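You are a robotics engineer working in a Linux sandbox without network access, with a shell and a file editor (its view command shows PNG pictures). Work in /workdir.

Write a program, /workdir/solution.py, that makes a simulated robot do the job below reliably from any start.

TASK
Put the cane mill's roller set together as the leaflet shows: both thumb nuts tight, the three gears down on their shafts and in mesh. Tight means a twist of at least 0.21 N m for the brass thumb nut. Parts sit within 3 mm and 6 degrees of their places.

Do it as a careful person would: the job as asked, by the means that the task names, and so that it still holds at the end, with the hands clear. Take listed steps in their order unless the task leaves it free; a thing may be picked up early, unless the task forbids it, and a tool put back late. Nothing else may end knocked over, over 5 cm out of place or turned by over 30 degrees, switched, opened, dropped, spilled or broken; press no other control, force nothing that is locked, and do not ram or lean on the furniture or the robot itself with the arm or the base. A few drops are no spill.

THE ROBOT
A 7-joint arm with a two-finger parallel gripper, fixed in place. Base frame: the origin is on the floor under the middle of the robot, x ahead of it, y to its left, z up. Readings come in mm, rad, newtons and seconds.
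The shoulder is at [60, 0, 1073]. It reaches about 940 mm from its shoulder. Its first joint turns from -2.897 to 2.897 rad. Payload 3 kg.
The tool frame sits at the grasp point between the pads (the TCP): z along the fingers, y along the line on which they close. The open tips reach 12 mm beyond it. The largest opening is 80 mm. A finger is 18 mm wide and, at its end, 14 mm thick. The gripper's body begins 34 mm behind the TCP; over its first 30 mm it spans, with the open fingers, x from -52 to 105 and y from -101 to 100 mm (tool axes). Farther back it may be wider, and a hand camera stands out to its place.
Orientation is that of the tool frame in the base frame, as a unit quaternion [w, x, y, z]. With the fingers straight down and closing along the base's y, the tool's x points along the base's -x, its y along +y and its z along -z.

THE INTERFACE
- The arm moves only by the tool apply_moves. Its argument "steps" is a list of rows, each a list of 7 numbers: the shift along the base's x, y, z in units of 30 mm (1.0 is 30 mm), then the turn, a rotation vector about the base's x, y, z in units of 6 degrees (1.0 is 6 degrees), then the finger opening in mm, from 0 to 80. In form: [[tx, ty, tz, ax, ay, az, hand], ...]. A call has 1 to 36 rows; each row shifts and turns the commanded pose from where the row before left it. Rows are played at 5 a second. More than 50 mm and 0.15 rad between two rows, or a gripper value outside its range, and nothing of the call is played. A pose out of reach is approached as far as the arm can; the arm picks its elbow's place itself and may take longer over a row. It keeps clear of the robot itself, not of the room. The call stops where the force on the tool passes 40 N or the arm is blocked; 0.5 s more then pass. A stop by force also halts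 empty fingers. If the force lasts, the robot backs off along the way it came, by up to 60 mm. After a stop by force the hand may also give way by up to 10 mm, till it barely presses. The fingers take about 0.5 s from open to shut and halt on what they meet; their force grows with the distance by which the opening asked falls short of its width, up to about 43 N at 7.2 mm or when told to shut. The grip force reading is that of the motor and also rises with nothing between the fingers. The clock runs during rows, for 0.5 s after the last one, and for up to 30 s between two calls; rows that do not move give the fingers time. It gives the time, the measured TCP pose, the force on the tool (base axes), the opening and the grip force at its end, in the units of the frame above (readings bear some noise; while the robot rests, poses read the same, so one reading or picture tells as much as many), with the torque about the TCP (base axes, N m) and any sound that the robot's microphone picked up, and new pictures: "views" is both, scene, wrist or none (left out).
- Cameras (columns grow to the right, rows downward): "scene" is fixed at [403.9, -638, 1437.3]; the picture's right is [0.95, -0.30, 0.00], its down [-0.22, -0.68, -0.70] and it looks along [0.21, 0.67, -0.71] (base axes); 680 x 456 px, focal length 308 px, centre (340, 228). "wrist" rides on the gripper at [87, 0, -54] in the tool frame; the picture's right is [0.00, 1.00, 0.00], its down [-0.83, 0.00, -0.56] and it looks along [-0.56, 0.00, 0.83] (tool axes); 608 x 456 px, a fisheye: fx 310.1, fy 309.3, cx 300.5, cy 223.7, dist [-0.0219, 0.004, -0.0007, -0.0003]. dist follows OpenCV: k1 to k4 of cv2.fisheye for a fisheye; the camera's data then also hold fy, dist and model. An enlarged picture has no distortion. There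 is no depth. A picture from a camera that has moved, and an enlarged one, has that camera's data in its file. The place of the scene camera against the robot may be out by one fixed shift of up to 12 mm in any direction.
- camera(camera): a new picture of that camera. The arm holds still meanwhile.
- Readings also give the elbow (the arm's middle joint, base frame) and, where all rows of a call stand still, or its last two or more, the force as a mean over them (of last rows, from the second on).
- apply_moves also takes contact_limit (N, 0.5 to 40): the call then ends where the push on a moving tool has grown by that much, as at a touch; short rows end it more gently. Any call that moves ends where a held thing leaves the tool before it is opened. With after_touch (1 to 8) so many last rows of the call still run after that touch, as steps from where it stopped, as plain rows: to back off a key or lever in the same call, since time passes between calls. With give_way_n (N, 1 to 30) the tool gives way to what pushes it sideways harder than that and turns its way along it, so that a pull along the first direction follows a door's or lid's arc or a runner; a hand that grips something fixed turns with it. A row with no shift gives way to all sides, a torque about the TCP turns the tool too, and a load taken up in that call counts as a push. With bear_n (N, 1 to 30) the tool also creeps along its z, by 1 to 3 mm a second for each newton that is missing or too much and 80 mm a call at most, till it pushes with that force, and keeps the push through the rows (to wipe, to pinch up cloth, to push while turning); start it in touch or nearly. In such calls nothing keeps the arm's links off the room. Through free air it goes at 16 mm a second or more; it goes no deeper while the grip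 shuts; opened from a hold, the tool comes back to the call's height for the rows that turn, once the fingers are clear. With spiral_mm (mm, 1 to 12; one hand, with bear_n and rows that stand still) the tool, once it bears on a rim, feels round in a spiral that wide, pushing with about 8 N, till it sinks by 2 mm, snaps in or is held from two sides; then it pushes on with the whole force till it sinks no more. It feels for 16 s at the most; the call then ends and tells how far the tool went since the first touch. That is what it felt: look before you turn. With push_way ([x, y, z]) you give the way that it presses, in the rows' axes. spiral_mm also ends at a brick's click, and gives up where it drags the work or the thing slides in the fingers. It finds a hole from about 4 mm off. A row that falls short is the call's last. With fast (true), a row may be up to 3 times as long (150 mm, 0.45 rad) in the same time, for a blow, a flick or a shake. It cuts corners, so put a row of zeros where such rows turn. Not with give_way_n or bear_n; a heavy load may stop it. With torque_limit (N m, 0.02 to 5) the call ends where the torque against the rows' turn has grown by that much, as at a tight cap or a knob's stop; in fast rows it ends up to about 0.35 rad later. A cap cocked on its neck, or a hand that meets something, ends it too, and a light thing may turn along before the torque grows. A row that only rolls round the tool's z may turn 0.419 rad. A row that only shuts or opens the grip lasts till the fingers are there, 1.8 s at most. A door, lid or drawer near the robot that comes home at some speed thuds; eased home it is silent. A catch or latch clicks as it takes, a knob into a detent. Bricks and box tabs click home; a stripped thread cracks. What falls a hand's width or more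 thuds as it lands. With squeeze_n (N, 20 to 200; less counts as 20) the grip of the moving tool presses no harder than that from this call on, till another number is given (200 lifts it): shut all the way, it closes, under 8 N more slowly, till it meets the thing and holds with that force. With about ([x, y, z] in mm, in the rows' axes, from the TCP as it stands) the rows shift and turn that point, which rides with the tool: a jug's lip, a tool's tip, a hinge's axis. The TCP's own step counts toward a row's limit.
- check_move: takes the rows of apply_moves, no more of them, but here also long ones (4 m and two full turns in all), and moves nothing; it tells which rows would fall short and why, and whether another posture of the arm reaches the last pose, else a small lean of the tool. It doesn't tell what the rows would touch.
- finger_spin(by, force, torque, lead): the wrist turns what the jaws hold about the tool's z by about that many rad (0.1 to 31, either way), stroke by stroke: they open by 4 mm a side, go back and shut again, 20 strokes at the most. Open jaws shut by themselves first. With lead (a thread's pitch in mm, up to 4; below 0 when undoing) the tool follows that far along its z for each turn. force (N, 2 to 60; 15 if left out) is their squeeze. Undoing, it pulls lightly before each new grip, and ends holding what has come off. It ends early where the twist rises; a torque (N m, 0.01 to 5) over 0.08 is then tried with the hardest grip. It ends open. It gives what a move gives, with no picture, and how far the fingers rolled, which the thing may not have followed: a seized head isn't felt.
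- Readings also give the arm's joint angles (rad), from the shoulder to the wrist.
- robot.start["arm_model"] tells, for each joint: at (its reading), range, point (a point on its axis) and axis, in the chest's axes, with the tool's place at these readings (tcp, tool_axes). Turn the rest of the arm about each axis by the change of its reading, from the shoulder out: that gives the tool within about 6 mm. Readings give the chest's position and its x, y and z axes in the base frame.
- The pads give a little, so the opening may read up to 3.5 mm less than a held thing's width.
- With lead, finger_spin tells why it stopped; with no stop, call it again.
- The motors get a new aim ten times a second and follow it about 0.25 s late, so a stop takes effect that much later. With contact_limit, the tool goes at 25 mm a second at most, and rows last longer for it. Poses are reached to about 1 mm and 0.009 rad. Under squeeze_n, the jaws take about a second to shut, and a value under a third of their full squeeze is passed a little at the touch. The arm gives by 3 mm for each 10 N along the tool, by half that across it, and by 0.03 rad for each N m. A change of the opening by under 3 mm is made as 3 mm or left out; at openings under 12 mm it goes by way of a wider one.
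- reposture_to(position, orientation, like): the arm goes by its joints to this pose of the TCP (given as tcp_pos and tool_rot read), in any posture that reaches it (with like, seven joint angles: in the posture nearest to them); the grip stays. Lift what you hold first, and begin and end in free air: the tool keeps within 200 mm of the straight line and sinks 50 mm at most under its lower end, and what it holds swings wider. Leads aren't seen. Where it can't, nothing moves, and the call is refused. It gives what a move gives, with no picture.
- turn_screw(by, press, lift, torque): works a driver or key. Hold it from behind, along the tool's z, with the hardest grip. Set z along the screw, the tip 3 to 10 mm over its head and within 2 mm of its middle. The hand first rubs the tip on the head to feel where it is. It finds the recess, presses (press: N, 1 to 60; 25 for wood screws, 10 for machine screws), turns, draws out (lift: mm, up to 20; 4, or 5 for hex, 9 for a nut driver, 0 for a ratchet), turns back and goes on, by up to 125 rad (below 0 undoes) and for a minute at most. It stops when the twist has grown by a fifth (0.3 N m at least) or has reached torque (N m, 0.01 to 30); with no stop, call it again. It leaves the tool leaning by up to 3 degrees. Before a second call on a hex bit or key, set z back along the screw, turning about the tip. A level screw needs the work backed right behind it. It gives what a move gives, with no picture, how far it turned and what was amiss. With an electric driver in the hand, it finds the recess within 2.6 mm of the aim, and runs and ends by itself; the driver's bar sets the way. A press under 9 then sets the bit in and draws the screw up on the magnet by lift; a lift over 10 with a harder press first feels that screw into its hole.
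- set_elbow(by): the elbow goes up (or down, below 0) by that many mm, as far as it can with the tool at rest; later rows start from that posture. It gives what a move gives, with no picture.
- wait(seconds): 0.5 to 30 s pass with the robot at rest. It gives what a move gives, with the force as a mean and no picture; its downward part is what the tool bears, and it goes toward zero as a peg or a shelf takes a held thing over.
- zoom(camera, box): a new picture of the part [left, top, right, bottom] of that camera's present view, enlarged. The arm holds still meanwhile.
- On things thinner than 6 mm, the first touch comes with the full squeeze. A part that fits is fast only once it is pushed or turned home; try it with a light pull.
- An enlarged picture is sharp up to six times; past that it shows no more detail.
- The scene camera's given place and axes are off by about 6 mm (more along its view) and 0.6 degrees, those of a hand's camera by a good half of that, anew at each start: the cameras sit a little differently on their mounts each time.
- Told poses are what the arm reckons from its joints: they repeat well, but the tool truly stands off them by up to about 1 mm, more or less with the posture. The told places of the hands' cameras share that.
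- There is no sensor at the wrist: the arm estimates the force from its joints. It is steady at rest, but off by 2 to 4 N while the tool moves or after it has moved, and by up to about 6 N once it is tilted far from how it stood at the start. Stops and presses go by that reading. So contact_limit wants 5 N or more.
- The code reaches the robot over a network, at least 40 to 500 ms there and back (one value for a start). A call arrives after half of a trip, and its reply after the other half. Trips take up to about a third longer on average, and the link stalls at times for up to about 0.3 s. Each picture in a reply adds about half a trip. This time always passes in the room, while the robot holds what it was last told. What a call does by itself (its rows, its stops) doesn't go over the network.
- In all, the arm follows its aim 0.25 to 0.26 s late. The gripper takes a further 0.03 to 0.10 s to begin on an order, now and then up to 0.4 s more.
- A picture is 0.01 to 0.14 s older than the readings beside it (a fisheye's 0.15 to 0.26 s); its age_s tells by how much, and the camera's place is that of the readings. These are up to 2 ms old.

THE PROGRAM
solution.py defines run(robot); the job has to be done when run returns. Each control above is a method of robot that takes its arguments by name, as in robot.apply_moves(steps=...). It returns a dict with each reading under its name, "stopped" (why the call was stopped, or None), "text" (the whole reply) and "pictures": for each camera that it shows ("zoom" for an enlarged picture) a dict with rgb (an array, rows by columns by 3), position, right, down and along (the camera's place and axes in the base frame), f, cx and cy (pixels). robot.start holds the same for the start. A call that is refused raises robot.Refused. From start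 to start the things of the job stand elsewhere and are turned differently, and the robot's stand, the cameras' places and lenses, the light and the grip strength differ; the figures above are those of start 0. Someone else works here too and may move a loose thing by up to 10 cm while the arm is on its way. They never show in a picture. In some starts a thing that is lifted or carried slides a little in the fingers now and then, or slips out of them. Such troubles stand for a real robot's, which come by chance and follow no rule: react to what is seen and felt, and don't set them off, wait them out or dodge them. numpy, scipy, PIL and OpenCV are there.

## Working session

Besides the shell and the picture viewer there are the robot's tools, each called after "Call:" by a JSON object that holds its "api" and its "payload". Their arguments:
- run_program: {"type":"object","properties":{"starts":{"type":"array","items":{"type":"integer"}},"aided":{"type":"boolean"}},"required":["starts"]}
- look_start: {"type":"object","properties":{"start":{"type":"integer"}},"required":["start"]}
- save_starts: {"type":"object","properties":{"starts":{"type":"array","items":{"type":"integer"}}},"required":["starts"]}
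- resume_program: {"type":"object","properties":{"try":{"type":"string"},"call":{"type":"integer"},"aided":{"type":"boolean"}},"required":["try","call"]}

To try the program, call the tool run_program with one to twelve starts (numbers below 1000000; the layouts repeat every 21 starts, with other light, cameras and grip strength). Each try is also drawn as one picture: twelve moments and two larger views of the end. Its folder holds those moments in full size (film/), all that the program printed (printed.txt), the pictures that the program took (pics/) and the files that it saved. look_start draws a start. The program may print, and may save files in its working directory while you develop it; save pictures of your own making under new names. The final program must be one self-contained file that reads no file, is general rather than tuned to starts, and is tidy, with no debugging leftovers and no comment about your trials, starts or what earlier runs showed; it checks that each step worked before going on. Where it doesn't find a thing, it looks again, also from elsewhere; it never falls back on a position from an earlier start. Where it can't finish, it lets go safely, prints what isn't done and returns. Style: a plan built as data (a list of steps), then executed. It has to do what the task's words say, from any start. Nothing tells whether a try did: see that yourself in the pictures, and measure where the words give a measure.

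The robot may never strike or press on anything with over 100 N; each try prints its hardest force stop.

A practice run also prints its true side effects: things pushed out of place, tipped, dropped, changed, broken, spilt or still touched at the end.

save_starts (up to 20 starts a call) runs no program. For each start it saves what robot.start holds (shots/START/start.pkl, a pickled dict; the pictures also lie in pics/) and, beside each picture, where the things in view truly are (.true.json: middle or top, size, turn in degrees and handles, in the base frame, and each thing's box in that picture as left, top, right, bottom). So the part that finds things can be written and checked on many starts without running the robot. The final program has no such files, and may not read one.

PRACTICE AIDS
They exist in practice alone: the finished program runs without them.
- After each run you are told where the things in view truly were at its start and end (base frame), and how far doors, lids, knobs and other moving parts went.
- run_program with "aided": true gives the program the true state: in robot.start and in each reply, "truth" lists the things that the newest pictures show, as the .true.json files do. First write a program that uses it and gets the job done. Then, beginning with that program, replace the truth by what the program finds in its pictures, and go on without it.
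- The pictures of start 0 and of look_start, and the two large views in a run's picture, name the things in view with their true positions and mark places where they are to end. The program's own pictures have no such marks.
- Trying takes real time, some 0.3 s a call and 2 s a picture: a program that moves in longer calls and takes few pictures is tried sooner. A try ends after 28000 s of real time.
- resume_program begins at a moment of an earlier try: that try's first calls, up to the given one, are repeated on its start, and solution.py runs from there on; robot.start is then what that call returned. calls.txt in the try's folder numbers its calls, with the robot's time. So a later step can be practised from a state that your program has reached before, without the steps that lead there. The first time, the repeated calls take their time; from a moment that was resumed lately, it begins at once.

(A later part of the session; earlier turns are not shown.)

```bash
cd /workdir && cat src/80_fitter.py
```

```text
# ---------------------------------------------------------------- fitting the parts

SEATED = 3.5
NUT_DROP, NUT_TWIST = 1.25 * STROKE / (2 * np.pi), 0.23
TAPS = [1.2 * level(angle * DEG) for angle in (0, 180, 90, 270, 45, 225)]
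STRADDLE = 20.0
ATTEMPTS = 8


class Fitter:
    """Carries out the steps of the plan."""

    def __init__(self, robot):
        self.arm = Arm(robot)
        self.scene = Scene(self.arm)
        self.hand = Hand(self.scene)

    def carry_out(self, step):
        """After a trouble the step is begun again, after every second one with a fresh grip."""
        self.scene.unwind()
        for attempt in range(ATTEMPTS):
            try:
                if attempt:
                    self.hand.recover()
                if attempt % 2 == 0 and self.scene.held:
                    self.hand.set_down()
                return step.action(self, step)
            except Trouble as trouble:
                print(f'{step.name}: {trouble}')
        raise Trouble(f'{step.name} did not work out')

    def leave(self):
        """Sets down what is still in the fingers and takes the hand clear."""
        scene, arm = self.scene, self.arm
        if arm.hand == 0:
            self.hand.recover()
        if scene.held:
            self.hand.set_down()
        if scene.frame is not None:
            scene.travel(arm.station(arm.bearing(scene.frame[:3, 3]), 450, scene.level + 330), opening=80)

    # Finding the places

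    def fitted_on(self, step, shapes):
        """The index of the fitted part of those kinds that is nearest to the step's seat."""
        fitted = self.scene.fitted
        return min((k for k in range(len(fitted)) if fitted[k][0] in shapes), key=lambda k: apart(fitted[k][1], step.seat))

    def remeasure(self, index, middle, half):
        """Measures a fitted part again from a view of the spot at that height on it; gives its pose."""
        scene = self.scene
        shape, where = scene.fitted[index]
        view = self.arm.look(carry(scene.frame @ where, middle * UP), half)
        blockers = scene.assembly()[:index + 1] + scene.assembly()[index + 2:] + scene.in_hand(view.tool)
        match = locate(shape, scene.frame @ levelled(where), [view], 6, np.pi, blockers=blockers)
        if match.share > 0.55 and match.count > 20:
            scene.fitted[index] = shape, inverse(scene.frame) @ match.pose
        return scene.frame @ scene.fitted[index][1]

    def goals(self, step):
        """The poses in which a part would do on its seat."""
        seat = self.scene.frame @ step.seat
        if step.shape in GEARS:
            square = self.scene.frame @ self.scene.fitted[self.fitted_on(step, ROLLERS)][1]
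            seat = flat(*square[:2, 3], seat[2, 3], heading(square[:3, 0]))
        if step.shape is BUSH:
            seat = shifted(seat, BUSH_BODY * UP)
        if step.shape is NUT:
            return [(0, pose(seat[:3, 3], (self.hand.wound(seat[:3, 3], WOUND_UP) @ self.scene.held.pose)[:3, :3]))]
        return [(0, seat @ turned) for turned in all_round(1 if step.shape is PLATE else 4 if step.shape in GEARS else 36)]

    def goal_for(self, step):
        """The goal and the opening to let go with; None if the part has to be taken in another grip."""
        hold = self.scene.held.pose
        askew = step.shape is NUT and (lean_of(hold) > 3 * DEG or np.linalg.norm(hold[:2, 3]) > 1.5)
        if self.hand.grip.lasting and not askew:
            return choose_goal(self.scene, self.goals(step), self.hand.grip.width)
        return None

    def fetch(self, step):
        """Takes a part and brings it within sight of its seat; gives its goal and the opening to let go with."""
        scene, hand = self.scene, self.hand
        for _ in range(4):
            if not scene.held:
                hand.take(step.shape, scene.frame @ step.seat)
            choice = self.goal_for(step)
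            if choice:
                mark = carry(scene.frame, (*step.seat[:2, 3], ROLLER_FOOT + ROLLER_LENGTH))
                scene.follow_frame(hand.tool_for(choice[0]), mark if step.shape in (BUSH, *GEARS) else None)
                if step.shape in (BUSH, *GEARS):
                    self.remeasure(self.fitted_on(step, ROLLERS), ROLLER_LENGTH - 7, 18)
                if step.shape is SMALL_GEAR:
                    self.remeasure(self.fitted_on(step, [LARGE_GEAR]), GEAR_THICK, 42)
                hand.measure()
                choice = self.goal_for(step)
            if choice:
                return choice
            hand.set_down()
        raise Trouble(f'no grip on the {step.shape.name} reaches its seat')

    # Feeling the way in

    def bring(self, goal, height):
        self.scene.travel(self.hand.tool_for(goal, height))
        self.line_up(goal, height)

    def line_up(self, goal, height):
        """Makes up for how the part has slid in the fingers on its way to a height over its goal."""
        for _ in range(2):
            if self.hand.measure() < 0.4:
                break
            self.arm.reach(self.hand.tool_for(goal, height))

    def feel_in(self, goal, depth, spiral):
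        """Lowers the part to a height over its goal.  Where it catches, it taps round, then feels in a spiral."""
        arm, hand = self.arm, self.hand
        height = hand.lower(goal, depth - SEATED)
        for count, aside in enumerate(TAPS):
            if height < depth + SEATED:
                return
            hand.lower(shifted(goal, aside), height + 2)
            if count % 3 == 0 and hand.measure() > 0.8:
                arm.go(hand.tool_for(shifted(goal, aside), hand.height_over(goal)), contact_limit=10)
            height = hand.lower(shifted(goal, aside), depth - SEATED, limit=6.5 + count)
        if height > depth + SEATED:
            hand.lower(goal, height + 1)
            arm.play([arm.aim] * 2, bear_n=spiral, spiral_mm=2.5, push_way=[0, 0, -1])
            height = hand.lower(goal, depth - SEATED)
        if height > depth + SEATED:
            raise Trouble(f'the {self.scene.held.shape.name} caught {height:.0f} mm over its seat')

    def confirm(self, step, goal, part):
        """Looks at a part that was let go on its seat, and counts it as fitted if it is down there."""
        scene, shape = self.scene, step.shape
        view = self.arm.look(carry(goal, shape.middle), shape.size + 12)
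        blockers, play = scene.things(but=part), 3 * DEG if shape in (*ROLLERS, PLATE) else 0.001
        starts = [goal @ pose(axes=turn(way)) for way in square_grid(play, 1.5 * DEG)]
        guess, _ = best_of(shape, [view], starts, np.outer(np.arange(-2, 36), UP), 1.5, blockers)
        match = fit(shape, guess, [view], (0.2, 0.2, 3, play, play, 0.1), 2.5, blockers)
        if merit(shape, match, [view], blockers) < 0.42 or apart(match.pose, goal) > 4:
            raise Trouble(f'the {shape.name} does not show on its seat')
        part.pose = match.pose
        if (match.pose - goal)[2, 3] > SEATED:
            raise Trouble(f'the {shape.name} is not down on its seat')
        scene.loose.remove(part)
        yaw = heading((goal if shape is PLATE else match.pose)[:3, 0])
        scene.fitted.append((shape, inverse(scene.frame) @ flat(*goal[:3, 3], yaw)))

    def finish(self, step, goal, opening):
        if self.hand.lower(goal, -9, limit=8) < -6.5:
            raise Trouble(f'the {step.shape.name} found nothing to rest on')
        self.confirm(step, goal, self.hand.let_go(opening))

    # The actions

    def take_stock(self, step):
        scene = self.scene
        views = scene.find_frame()
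        scene.find_corner(views)
        scene.find_leaflet(views)
        scene.calibrate()
        scene.find_corner(views)
        views += scene.survey(*SURVEYS[0][1])
        scene.find_leaflet(views)
        scene.take_stock(views, scene.frame[:3, 3], 680)
        scene.find_trays(views)

    def stand_roller(self, step):
        goal, opening = self.fetch(step)
        alone = not self.scene.fitted
        self.bring(goal, 45 if alone else ROLLER_LENGTH + 15)
        if self.hand.lower(goal, 17, limit=9, stride=5) > 21:
            raise Trouble('the roller met something on its way down')
        self.line_up(goal, 17)
        self.feel_in(goal, 0, spiral=10)
        self.finish(step, goal, opening)

    def lay_plate(self, step):
        goal, opening = self.fetch(step)
        self.bring(goal, 40)
        self.feel_in(goal, 0, spiral=8)
        self.finish(step, goal, opening)

    def thread_bush(self, step):
        """Slides a bush down its shaft as far as it goes lightly, and lets it go there."""
        goal, opening = self.fetch(step)
        shaft = self.scene.frame @ self.scene.fitted[self.fitted_on(step, ROLLERS)][1]
        over_shaft = pose((*shaft[:2, 3], goal[2, 3]), goal[:3, :3])
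        self.bring(over_shaft, 33)
        self.feel_in(over_shaft, 16, spiral=6)
        self.hand.sink(over_shaft, 4)
        self.hand.sink(goal, -4.5)
        return self.hand.let_go(opening, BUSH_HEIGHT + 4)

    def press_bush(self, step):
        """Presses a bush home with the fingertips on its flange, one to each side of the shaft."""
        scene, arm = self.scene, self.arm
        seat = scene.frame @ step.seat
        down = [part for part in scene.loose if part.shape is BUSH and np.linalg.norm((part.pose - seat)[:3, 3]) < SEATED]
        part = down[0] if down else self.thread_bush(step)
        tips = carry(pose(axes=arm.aim[:3, :3]), (-np.clip(100 * arm.aim[2, 0], -PAD_HALF, PAD_HALF), 0, FINGERTIP))
        home = pose(seat[:3, 3] + BUSH_HEIGHT * UP - tips, arm.aim[:3, :3])
        arm.reach(shifted(home, max(part.pose[2, 3] - seat[2, 3] + 4, 10) * UP), opening=STRADDLE, stride=10)
        for push in (10, 20, 28):
            arm.go(shifted(home, -12 * UP), stride=1.5, contact_limit=push)
            height = (arm.tool - home)[2, 3]
            if height < 2.8:
                break
        part.pose = shifted(seat, (height - 1) * UP)
        arm.reach(shifted(home, HOVER * UP), stride=15)
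        if height > SEATED + 1:
            raise Trouble('the bush does not go home')
        self.confirm(step, seat, part)

    def mesh_gear(self, step):
        scene, hand = self.scene, self.hand
        goal, opening = self.fetch(step)
        self.bring(goal, 25)
        if step.shape is SMALL_GEAR:
            hand.lower(goal, 20)
            self.feel_in(goal, 13, spiral=8)
            driver = scene.fitted[self.fitted_on(step, [LARGE_GEAR])][1]
            yaw = heading(scene.frame[:3, 0]) - heading(driver[:3, 0]) * LARGE_GEAR.teeth / SMALL_GEAR.teeth
            if hand.height_over(goal) > 10.5:
                goal = goal @ spun(wrap(yaw - heading(goal[:3, 0]), 2 * np.pi / SMALL_GEAR.teeth))
                self.arm.go(hand.tool_for(goal, 13.5))
        self.feel_in(goal, 0, spiral=10)
        self.finish(step, goal, opening)

    def start_nut(self, step):
        """Sets a nut on its stud and gives it a first turn; gives the place of its foot once the thread has taken it."""
        scene, arm, hand = self.scene, self.arm, self.hand
        goal, _ = self.fetch(step)
        self.bring(goal, 12)
        height = hand.lower(goal, -2, stride=1.2)
        if not 2 < height < 9:
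            raise Trouble('the nut did not meet its stud')
        arm.go(shifted(arm.aim, -UP))
        arm.roll(STROKE, NUT_DROP)
        if not hand.held_fast():
            raise Trouble('the thread did not take the nut')
        arm.set_opening(NUT_OPENING)
        scene.held = None
        scene.fitted.append((NUT, step.seat))
        return goal[:3, 3] + (height - NUT_DROP) * UP

    def run_down(self, step, foot):
        """Turns a nut that stands between the open fingers till it has twice borne the twist; tells whether it has."""
        hand, borne = self.hand, 0
        seat = (self.scene.frame @ step.seat)[2, 3]
        for height in np.arange(max(foot[2] - seat, 0), -7 * NUT_DROP, -NUT_DROP):
            self.arm.wind(hand.wound(np.r_[foot[:2], seat + max(height, 0)], WOUND_UP))
            borne += height <= 0 and hand.resists(NUT_TWIST)
            hand.stroke(np.clip(height, 0, NUT_DROP))
            if borne == 2:
                return True
        return False

    def nut_on(self, step):
        """Looks at a nut on its stud from two sides; gives the place of its foot."""
        scene, views = self.scene, []
        seat = scene.frame @ step.seat
        for twist in (-85 * DEG, 95 * DEG):
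            scene.travel(backed(self.hand.wound(seat[:3, 3], twist), HOVER), NUT_OPENING)
            views.append(self.arm.look(carry(seat, NUT.middle), 40))
        blockers = scene.assembly()[:-1]
        match = locate(NUT, seat, views, 14, freedom=ANY_LEVEL, blockers=blockers, heights=(0, 2, 4, 6))
        if merit(NUT, match, views, blockers) < 0.42:
            scene.follow_frame(self.arm.aim)
            raise Trouble('the nut does not show on its stud')
        return match.pose[:3, 3]

    def screw_nut(self, step):
        """Runs a nut down till it bears the twist and is seen to sit on the plate."""
        scene, arm = self.scene, self.arm
        firm = scene.fitted[-1][1] is not step.seat and self.run_down(step, self.start_nut(step))
        for _ in range(3):
            foot = self.nut_on(step)
            if firm and foot[2] < (scene.frame @ step.seat)[2, 3] + 2.5:
                return
            tool = self.hand.wound(foot, 95 * DEG)
            arm.reach(backed(tool, CLOSE_UP))
            arm.go(tool, stride=8, contact_limit=10)
            firm = self.run_down(step, foot)
        if not firm:
            scene.fitted.pop()
            scene.loose.append(Part(NUT, pose(foot)))
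        raise Trouble('the nut does not come tight')


# ---------------------------------------------------------------- the plan

Step = namedtuple('Step', 'name action shape seat', defaults=(None, None))
GEAR_FOOT = ROLLER_FOOT + ROUND_TOP

PLAN = [
    Step('find the frame and the parts', Fitter.take_stock),
    Step('large roller', Fitter.stand_roller, LARGE_ROLLER, flat(*SHAFTS[0], ROLLER_FOOT)),
    Step('first small roller', Fitter.stand_roller, SMALL_ROLLER, flat(*SHAFTS[1], ROLLER_FOOT)),
    Step('second small roller', Fitter.stand_roller, SMALL_ROLLER, flat(*SHAFTS[2], ROLLER_FOOT)),
    Step('bearing plate', Fitter.lay_plate, PLATE, flat(0, 0, POST_TOP)),
    Step('first thumb nut', Fitter.screw_nut, NUT, flat(*POSTS[0], POST_TOP + PLATE_THICK)),
    Step('second thumb nut', Fitter.screw_nut, NUT, flat(*POSTS[1], POST_TOP + PLATE_THICK)),
    Step('bush of the large roller', Fitter.press_bush, BUSH, flat(*SHAFTS[0], POST_TOP)),
    Step('bush of the first small roller', Fitter.press_bush, BUSH, flat(*SHAFTS[1], POST_TOP)),
    Step('bush of the second small roller', Fitter.press_bush, BUSH, flat(*SHAFTS[2], POST_TOP)),
    Step('large gear', Fitter.mesh_gear, LARGE_GEAR, flat(*SHAFTS[0], GEAR_FOOT)),
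    Step('first small gear', Fitter.mesh_gear, SMALL_GEAR, flat(*SHAFTS[1], GEAR_FOOT)),
    Step('second small gear', Fitter.mesh_gear, SMALL_GEAR, flat(*SHAFTS[2], GEAR_FOOT)),
]


def run(robot):
    fitter, left = Fitter(robot), list(PLAN)
    try:
        while left:
            fitter.carry_out(left[0])
            left.pop(0)
    except (Trouble, robot.Refused) as trouble:
        print(f'Stopped: {trouble}')
    try:
        fitter.leave()
    except (Trouble, robot.Refused) as trouble:
        print(f'The hand could not be taken clear: {trouble}')
    print('Not done: ' + ', '.join(step.name for step in left) if left else 'The roller set is assembled.')
```

```bash
cd /workdir
head -75 runs/038_start94/log.txt; cat runs/038_start94/printed.txt; cat x10.py
```

```text
t560 v0 sight bush [534.17 245.33 744.29] yaw 0.0 tilt 0.0 m0.88,0.59
t562 v1 sight bush [534.18 245.37 744.28] yaw -0.0 tilt 0.0 m0.89,0.73
t562 v1 approach lean0 tw23 d458 lasting True op46
t564 v1 play {'contact_limit': 10} [534.2 245.5 761. ] F[-1.  -0.4  2.2] op46.5 g0  
t566 v1 play {'squeeze_n': 200} [534.3 245.4 761. ] F[-1.1 -0.7  2.1] op30.6 g43  
t568 v2 measure [ 0.15 -0.01 16.49] slant 0.2 moved 0.23 m0.79,0.77
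t573 v3 follow_frame [357.05 522.17 740.30] yaw 179.3 tilt 0.0 sh0.73
t573 v4 remeasure [36.48 -16.96 22.13] yaw 139.9 tilt 0.0 sh0.95
t573 v5 measure [ 0.15 -0.07 16.45] slant 0.2 moved 0.07 m0.83,0.85
t577 v6 measure [ 0.15 -0.17 16.35] slant 0.1 moved 0.14 m0.87,0.86
t580 v6 play {'contact_limit': 6.5} [320.7 539.9 883.4] F[-0.7  0.2  0.5] op30.6 g43  
t580 v6 lower to 12.5: [-0.    0.24 12.55]
t581 v6 play {'contact_limit': 6.5} [320.5 540.2 880.2] F[-0.8  0.1  0.8] op30.6 g43  TOUCH
t581 v6 lower to 4.0: [-0.2   0.54  9.35]
t585 v6 play {'contact_limit': 13} [321.1 539.  878.3] F[-0.3 -1.1 -1.5] op30.6 g43  
t585 v6 stir 2.2
t586 v6 play {'contact_limit': 6.5} [320.8 539.4 875.6] F[-1.2 -0.2 -0.2] op30.6 g43  
t586 v6 lower to 4.0: [ 0.1  -0.26  4.75]
t587 v6 play {'contact_limit': 6.5} [321.7 538.6 874.4] F[-0.7 -0.2  0.4] op30.6 g43  
t587 v6 lower to 3.0: [ 0.53 -0.1   3.55]
t588 v6 play {'contact_limit': 6.5} [321.2 539.4 870.6] F[-1.  -0.5  2. ] op30.6 g43  TOUCH
t588 v6 lower to -4.5: [ 0.03  0.7  -0.25]
t592 v6 play {'contact_limit': 13} [321.4 538.  870.1] F[-1.4 -0.9  4. ] op30.4 g42  
t592 v6 stir 2.2
t593 v6 play {'contact_limit': 6.5} [321.4 538.1 870.1] F[-2.  -1.8  6.4] op30.4 g42  
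t593 v6 lower to -4.5: [ 0.39 -0.64 -0.75]
t596 v6 play {'contact_limit': 13} [321.4 538.1 869.9] F[-1.2 -3.   5.9] op30.4 g42  
t596 v6 stir 3.0
t597 v6 play {'contact_limit': 6.5} [321.4 538.2 869.9] F[-1.6 -3.6  8. ] op30.4 g42  
t597 v6 lower to -4.5: [ 0.39 -0.54 -0.95]
t600 v6 play {'contact_limit': 13} [320.  539.7 868.1] F[ 0.2 -0.6  0.6] op30.4 g42  TOUCH
t600 v6 stir 3.8
t601 v6 play {'contact_limit': 6.5} [320.6 539.3 867.1] F[-1.5  1.4  1.1] op30.4 g42  
t601 v6 lower to -4.5: [-0.37  0.77 -3.75]
t602 v6 play {'contact_limit': 15} [320.6 538.6 874.9] F[-0.8 -0.9 -0.4] op30.4 g41  
t602 v6 lower to 4.0: [-0.35  0.04  4.05]
t603 v6 play {'contact_limit': 6.5} [321.9 538.8 874.1] F[-1.6 -0.5  0.8] op30.4 g42  
t603 v6 lower to 3.0: [-0.05  0.24  3.25]
t604 v6 play {'contact_limit': 6.5} [321.3 539.  870.5] F[-2.5 -0.2  1.3] op30.4 g42  TOUCH
t604 v6 lower to -4.5: [-0.65  0.44 -0.35]
t608 v6 play {'contact_limit': 13} [323.6 539.1 870.5] F[-2.   1.3  3. ] op30.4 g41  
t608 v6 stir 2.2
t609 v6 play {'contact_limit': 6.5} [323.6 539.1 870.5] F[-2.4 -0.4  6.8] op30.4 g42  
t609 v6 lower to -4.5: [ 1.73  0.65 -0.35]
t613 v6 play {'contact_limit': 13} [321.3 539.1 868.4] F[-5.5  1.4 -0.2] op30.4 g42  
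t613 v6 stir 3.0
t614 v6 play {'contact_limit': 6.5} [321.  539.1 867.7] F[-5.6  0.9  1.2] op30.4 g42  
t614 v6 lower to -4.5: [-0.99  0.59 -3.15]
t615 v6 play {'contact_limit': 15} [321.1 537.9 874.3] F[-2.4  0.1 -0.9] op30.4 g42  
t615 v6 lower to 4.0: [ 0.15 -0.66  3.45]
t616 v6 play {'contact_limit': 6.5} [321.8 539.  873.8] F[-2.9 -1.5  0.5] op30.4 g42  
t616 v6 lower to 3.0: [ 0.15 -0.26  2.95]
t617 v6 play {'contact_limit': 6.5} [321.7 539.2 870.6] F[-2.1 -0.7  2. ] op30.4 g42  TOUCH
t617 v6 lower to -4.5: [ 0.05 -0.06 -0.25]
t621 v6 play {'contact_limit': 13} [321.  539.3 867.6] F[-2.4 -1.7  1.1] op30.4 g42  
t621 v6 stir 2.2
t622 v6 play {'contact_limit': 6.5} [321.2 539.2 866.9] F[-2.4 -0.6  2. ] op30.4 g42  
t622 v6 lower to -4.5: [-0.47 -0.04 -3.95]
t624 v6 play {'contact_limit': 15} [322.  538.  874.7] F[-1.6 -1.1  0.3] op30.4 g42  
t624 v6 lower to 4.0: [ 1.05 -0.56  3.85]
t624 v6 play {'contact_limit': 6.5} [321.3 539.5 873. ] F[-2.5 -2.2  0.3] op30.4 g42  
t624 v6 lower to 3.0: [ 0.35 -0.06  2.15]
t626 v6 play {'contact_limit': 6.5} [321.4 539.1 870.5] F[-2.9 -0.4  0.9] op30.4 g42  TOUCH
t626 v6 lower to -4.5: [ 0.45 -0.46 -0.35]
t630 v6 play {'contact_limit': 13} [320.8 540.1 867.7] F[-1.3  1.   0. ] op30.4 g42  
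t630 v6 stir 2.2
t630 v6 play {'contact_limit': 6.5} [320.8 539.9 867. ] F[-1.5  0.9  2.4] op30.4 g43  
t630 v6 lower to -4.5: [-0.19  0.35 -3.85]
t632 v6 play {'contact_limit': 15} [321.2 538.8 874.5] F[-0.1 -0.9 -1.5] op30.4 g42  
t632 v6 lower to 4.0: [0.25 0.24 3.65]
t633 v6 play {'contact_limit': 6.5} [320.2 539.4 874.1] F[-0.2 -1.9 -0.4] op30.4 g42  
t633 v6 lower to 3.0: [-0.04  0.14  3.25]
t634 v6 play {'contact_limit': 6.5} [320.2 539.6 867.1] F[-0.1 -2.5  2.1] op30.4 g42  TOUCH
t634 v6 lower to -4.5: [-0.04  0.34 -3.75]
t636 v6 play {'contact_limit': 15} [320.9 537.5 874.6] F[-1.1 -1.4 -0.7] op30.4 g42  
bush of the first small roller: the bush does not go home
bush of the first small roller: the bush caught on a rim
def go(robot):
    f=restored(robot); sc,arm,hand=f.scene,f.arm,f.hand; step=PLAN[_K+1]
    out=open('trace.txt','w')
    def tell(*a): print(*a,file=out,flush=True)
    goal,opening=f.fetch(step)
    shaft = sc.frame @ sc.fitted[f.fitted_on(step, ROLLERS)][1]
    over = pose((*shaft[:2, 3], goal[2, 3]), goal[:3, :3])
    f.bring(over,33); f.feel_in(over,16,spiral=6); hand.sink(over,4)
    def xyz(): return (arm.tool@sc.held.pose-goal)[:3,3]
    S=[]; st=arm.stir
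    def stir(m,r):
        st(m,r); S.append('%.1f%s%.1f'%(r,'!' if arm.reply['stopped'] else ':',xyz()[2]))
    arm.stir=stir
    for r,a in [(0,0)]+list(itertools.product((1.0,1.8),range(0,360,45))):
        g=shifted(goal,r*level(a*DEG)); del S[:]
        hand.lower(g,3)
        try: hand.sink(g,-4.5); ok='ok'
        except Trouble: ok='FAIL'
        msg='r%.1f a%d %s %s %s F%s'%(r,a,ok,S,xyz(),arm.force)
        hand.lower(goal,4,limit=15); tell(msg,'up %.1f'%xyz()[2])
    hand.measure(); tell('held',sc.held.pose[:3,3])
    for r,a in itertools.product((1.3,2),range(0,360,90)):
        g=shifted(goal,r*level(a*DEG)); hand.lower(g,3); h=hand.lower(g,-4.5)
        if h>-0.8: break
        hand.lower(goal,4,limit=15)
    tell('left at',xyz())
    part=hand.let_go(opening,BUSH_HEIGHT+4); arm.stir=st
    tb=f.thread_bush
    def once(s): f.thread_bush=tb; return part
    f.thread_bush=once
    for s in PLAN[_K+1:]: f.carry_out(s)
    f.leave()
```

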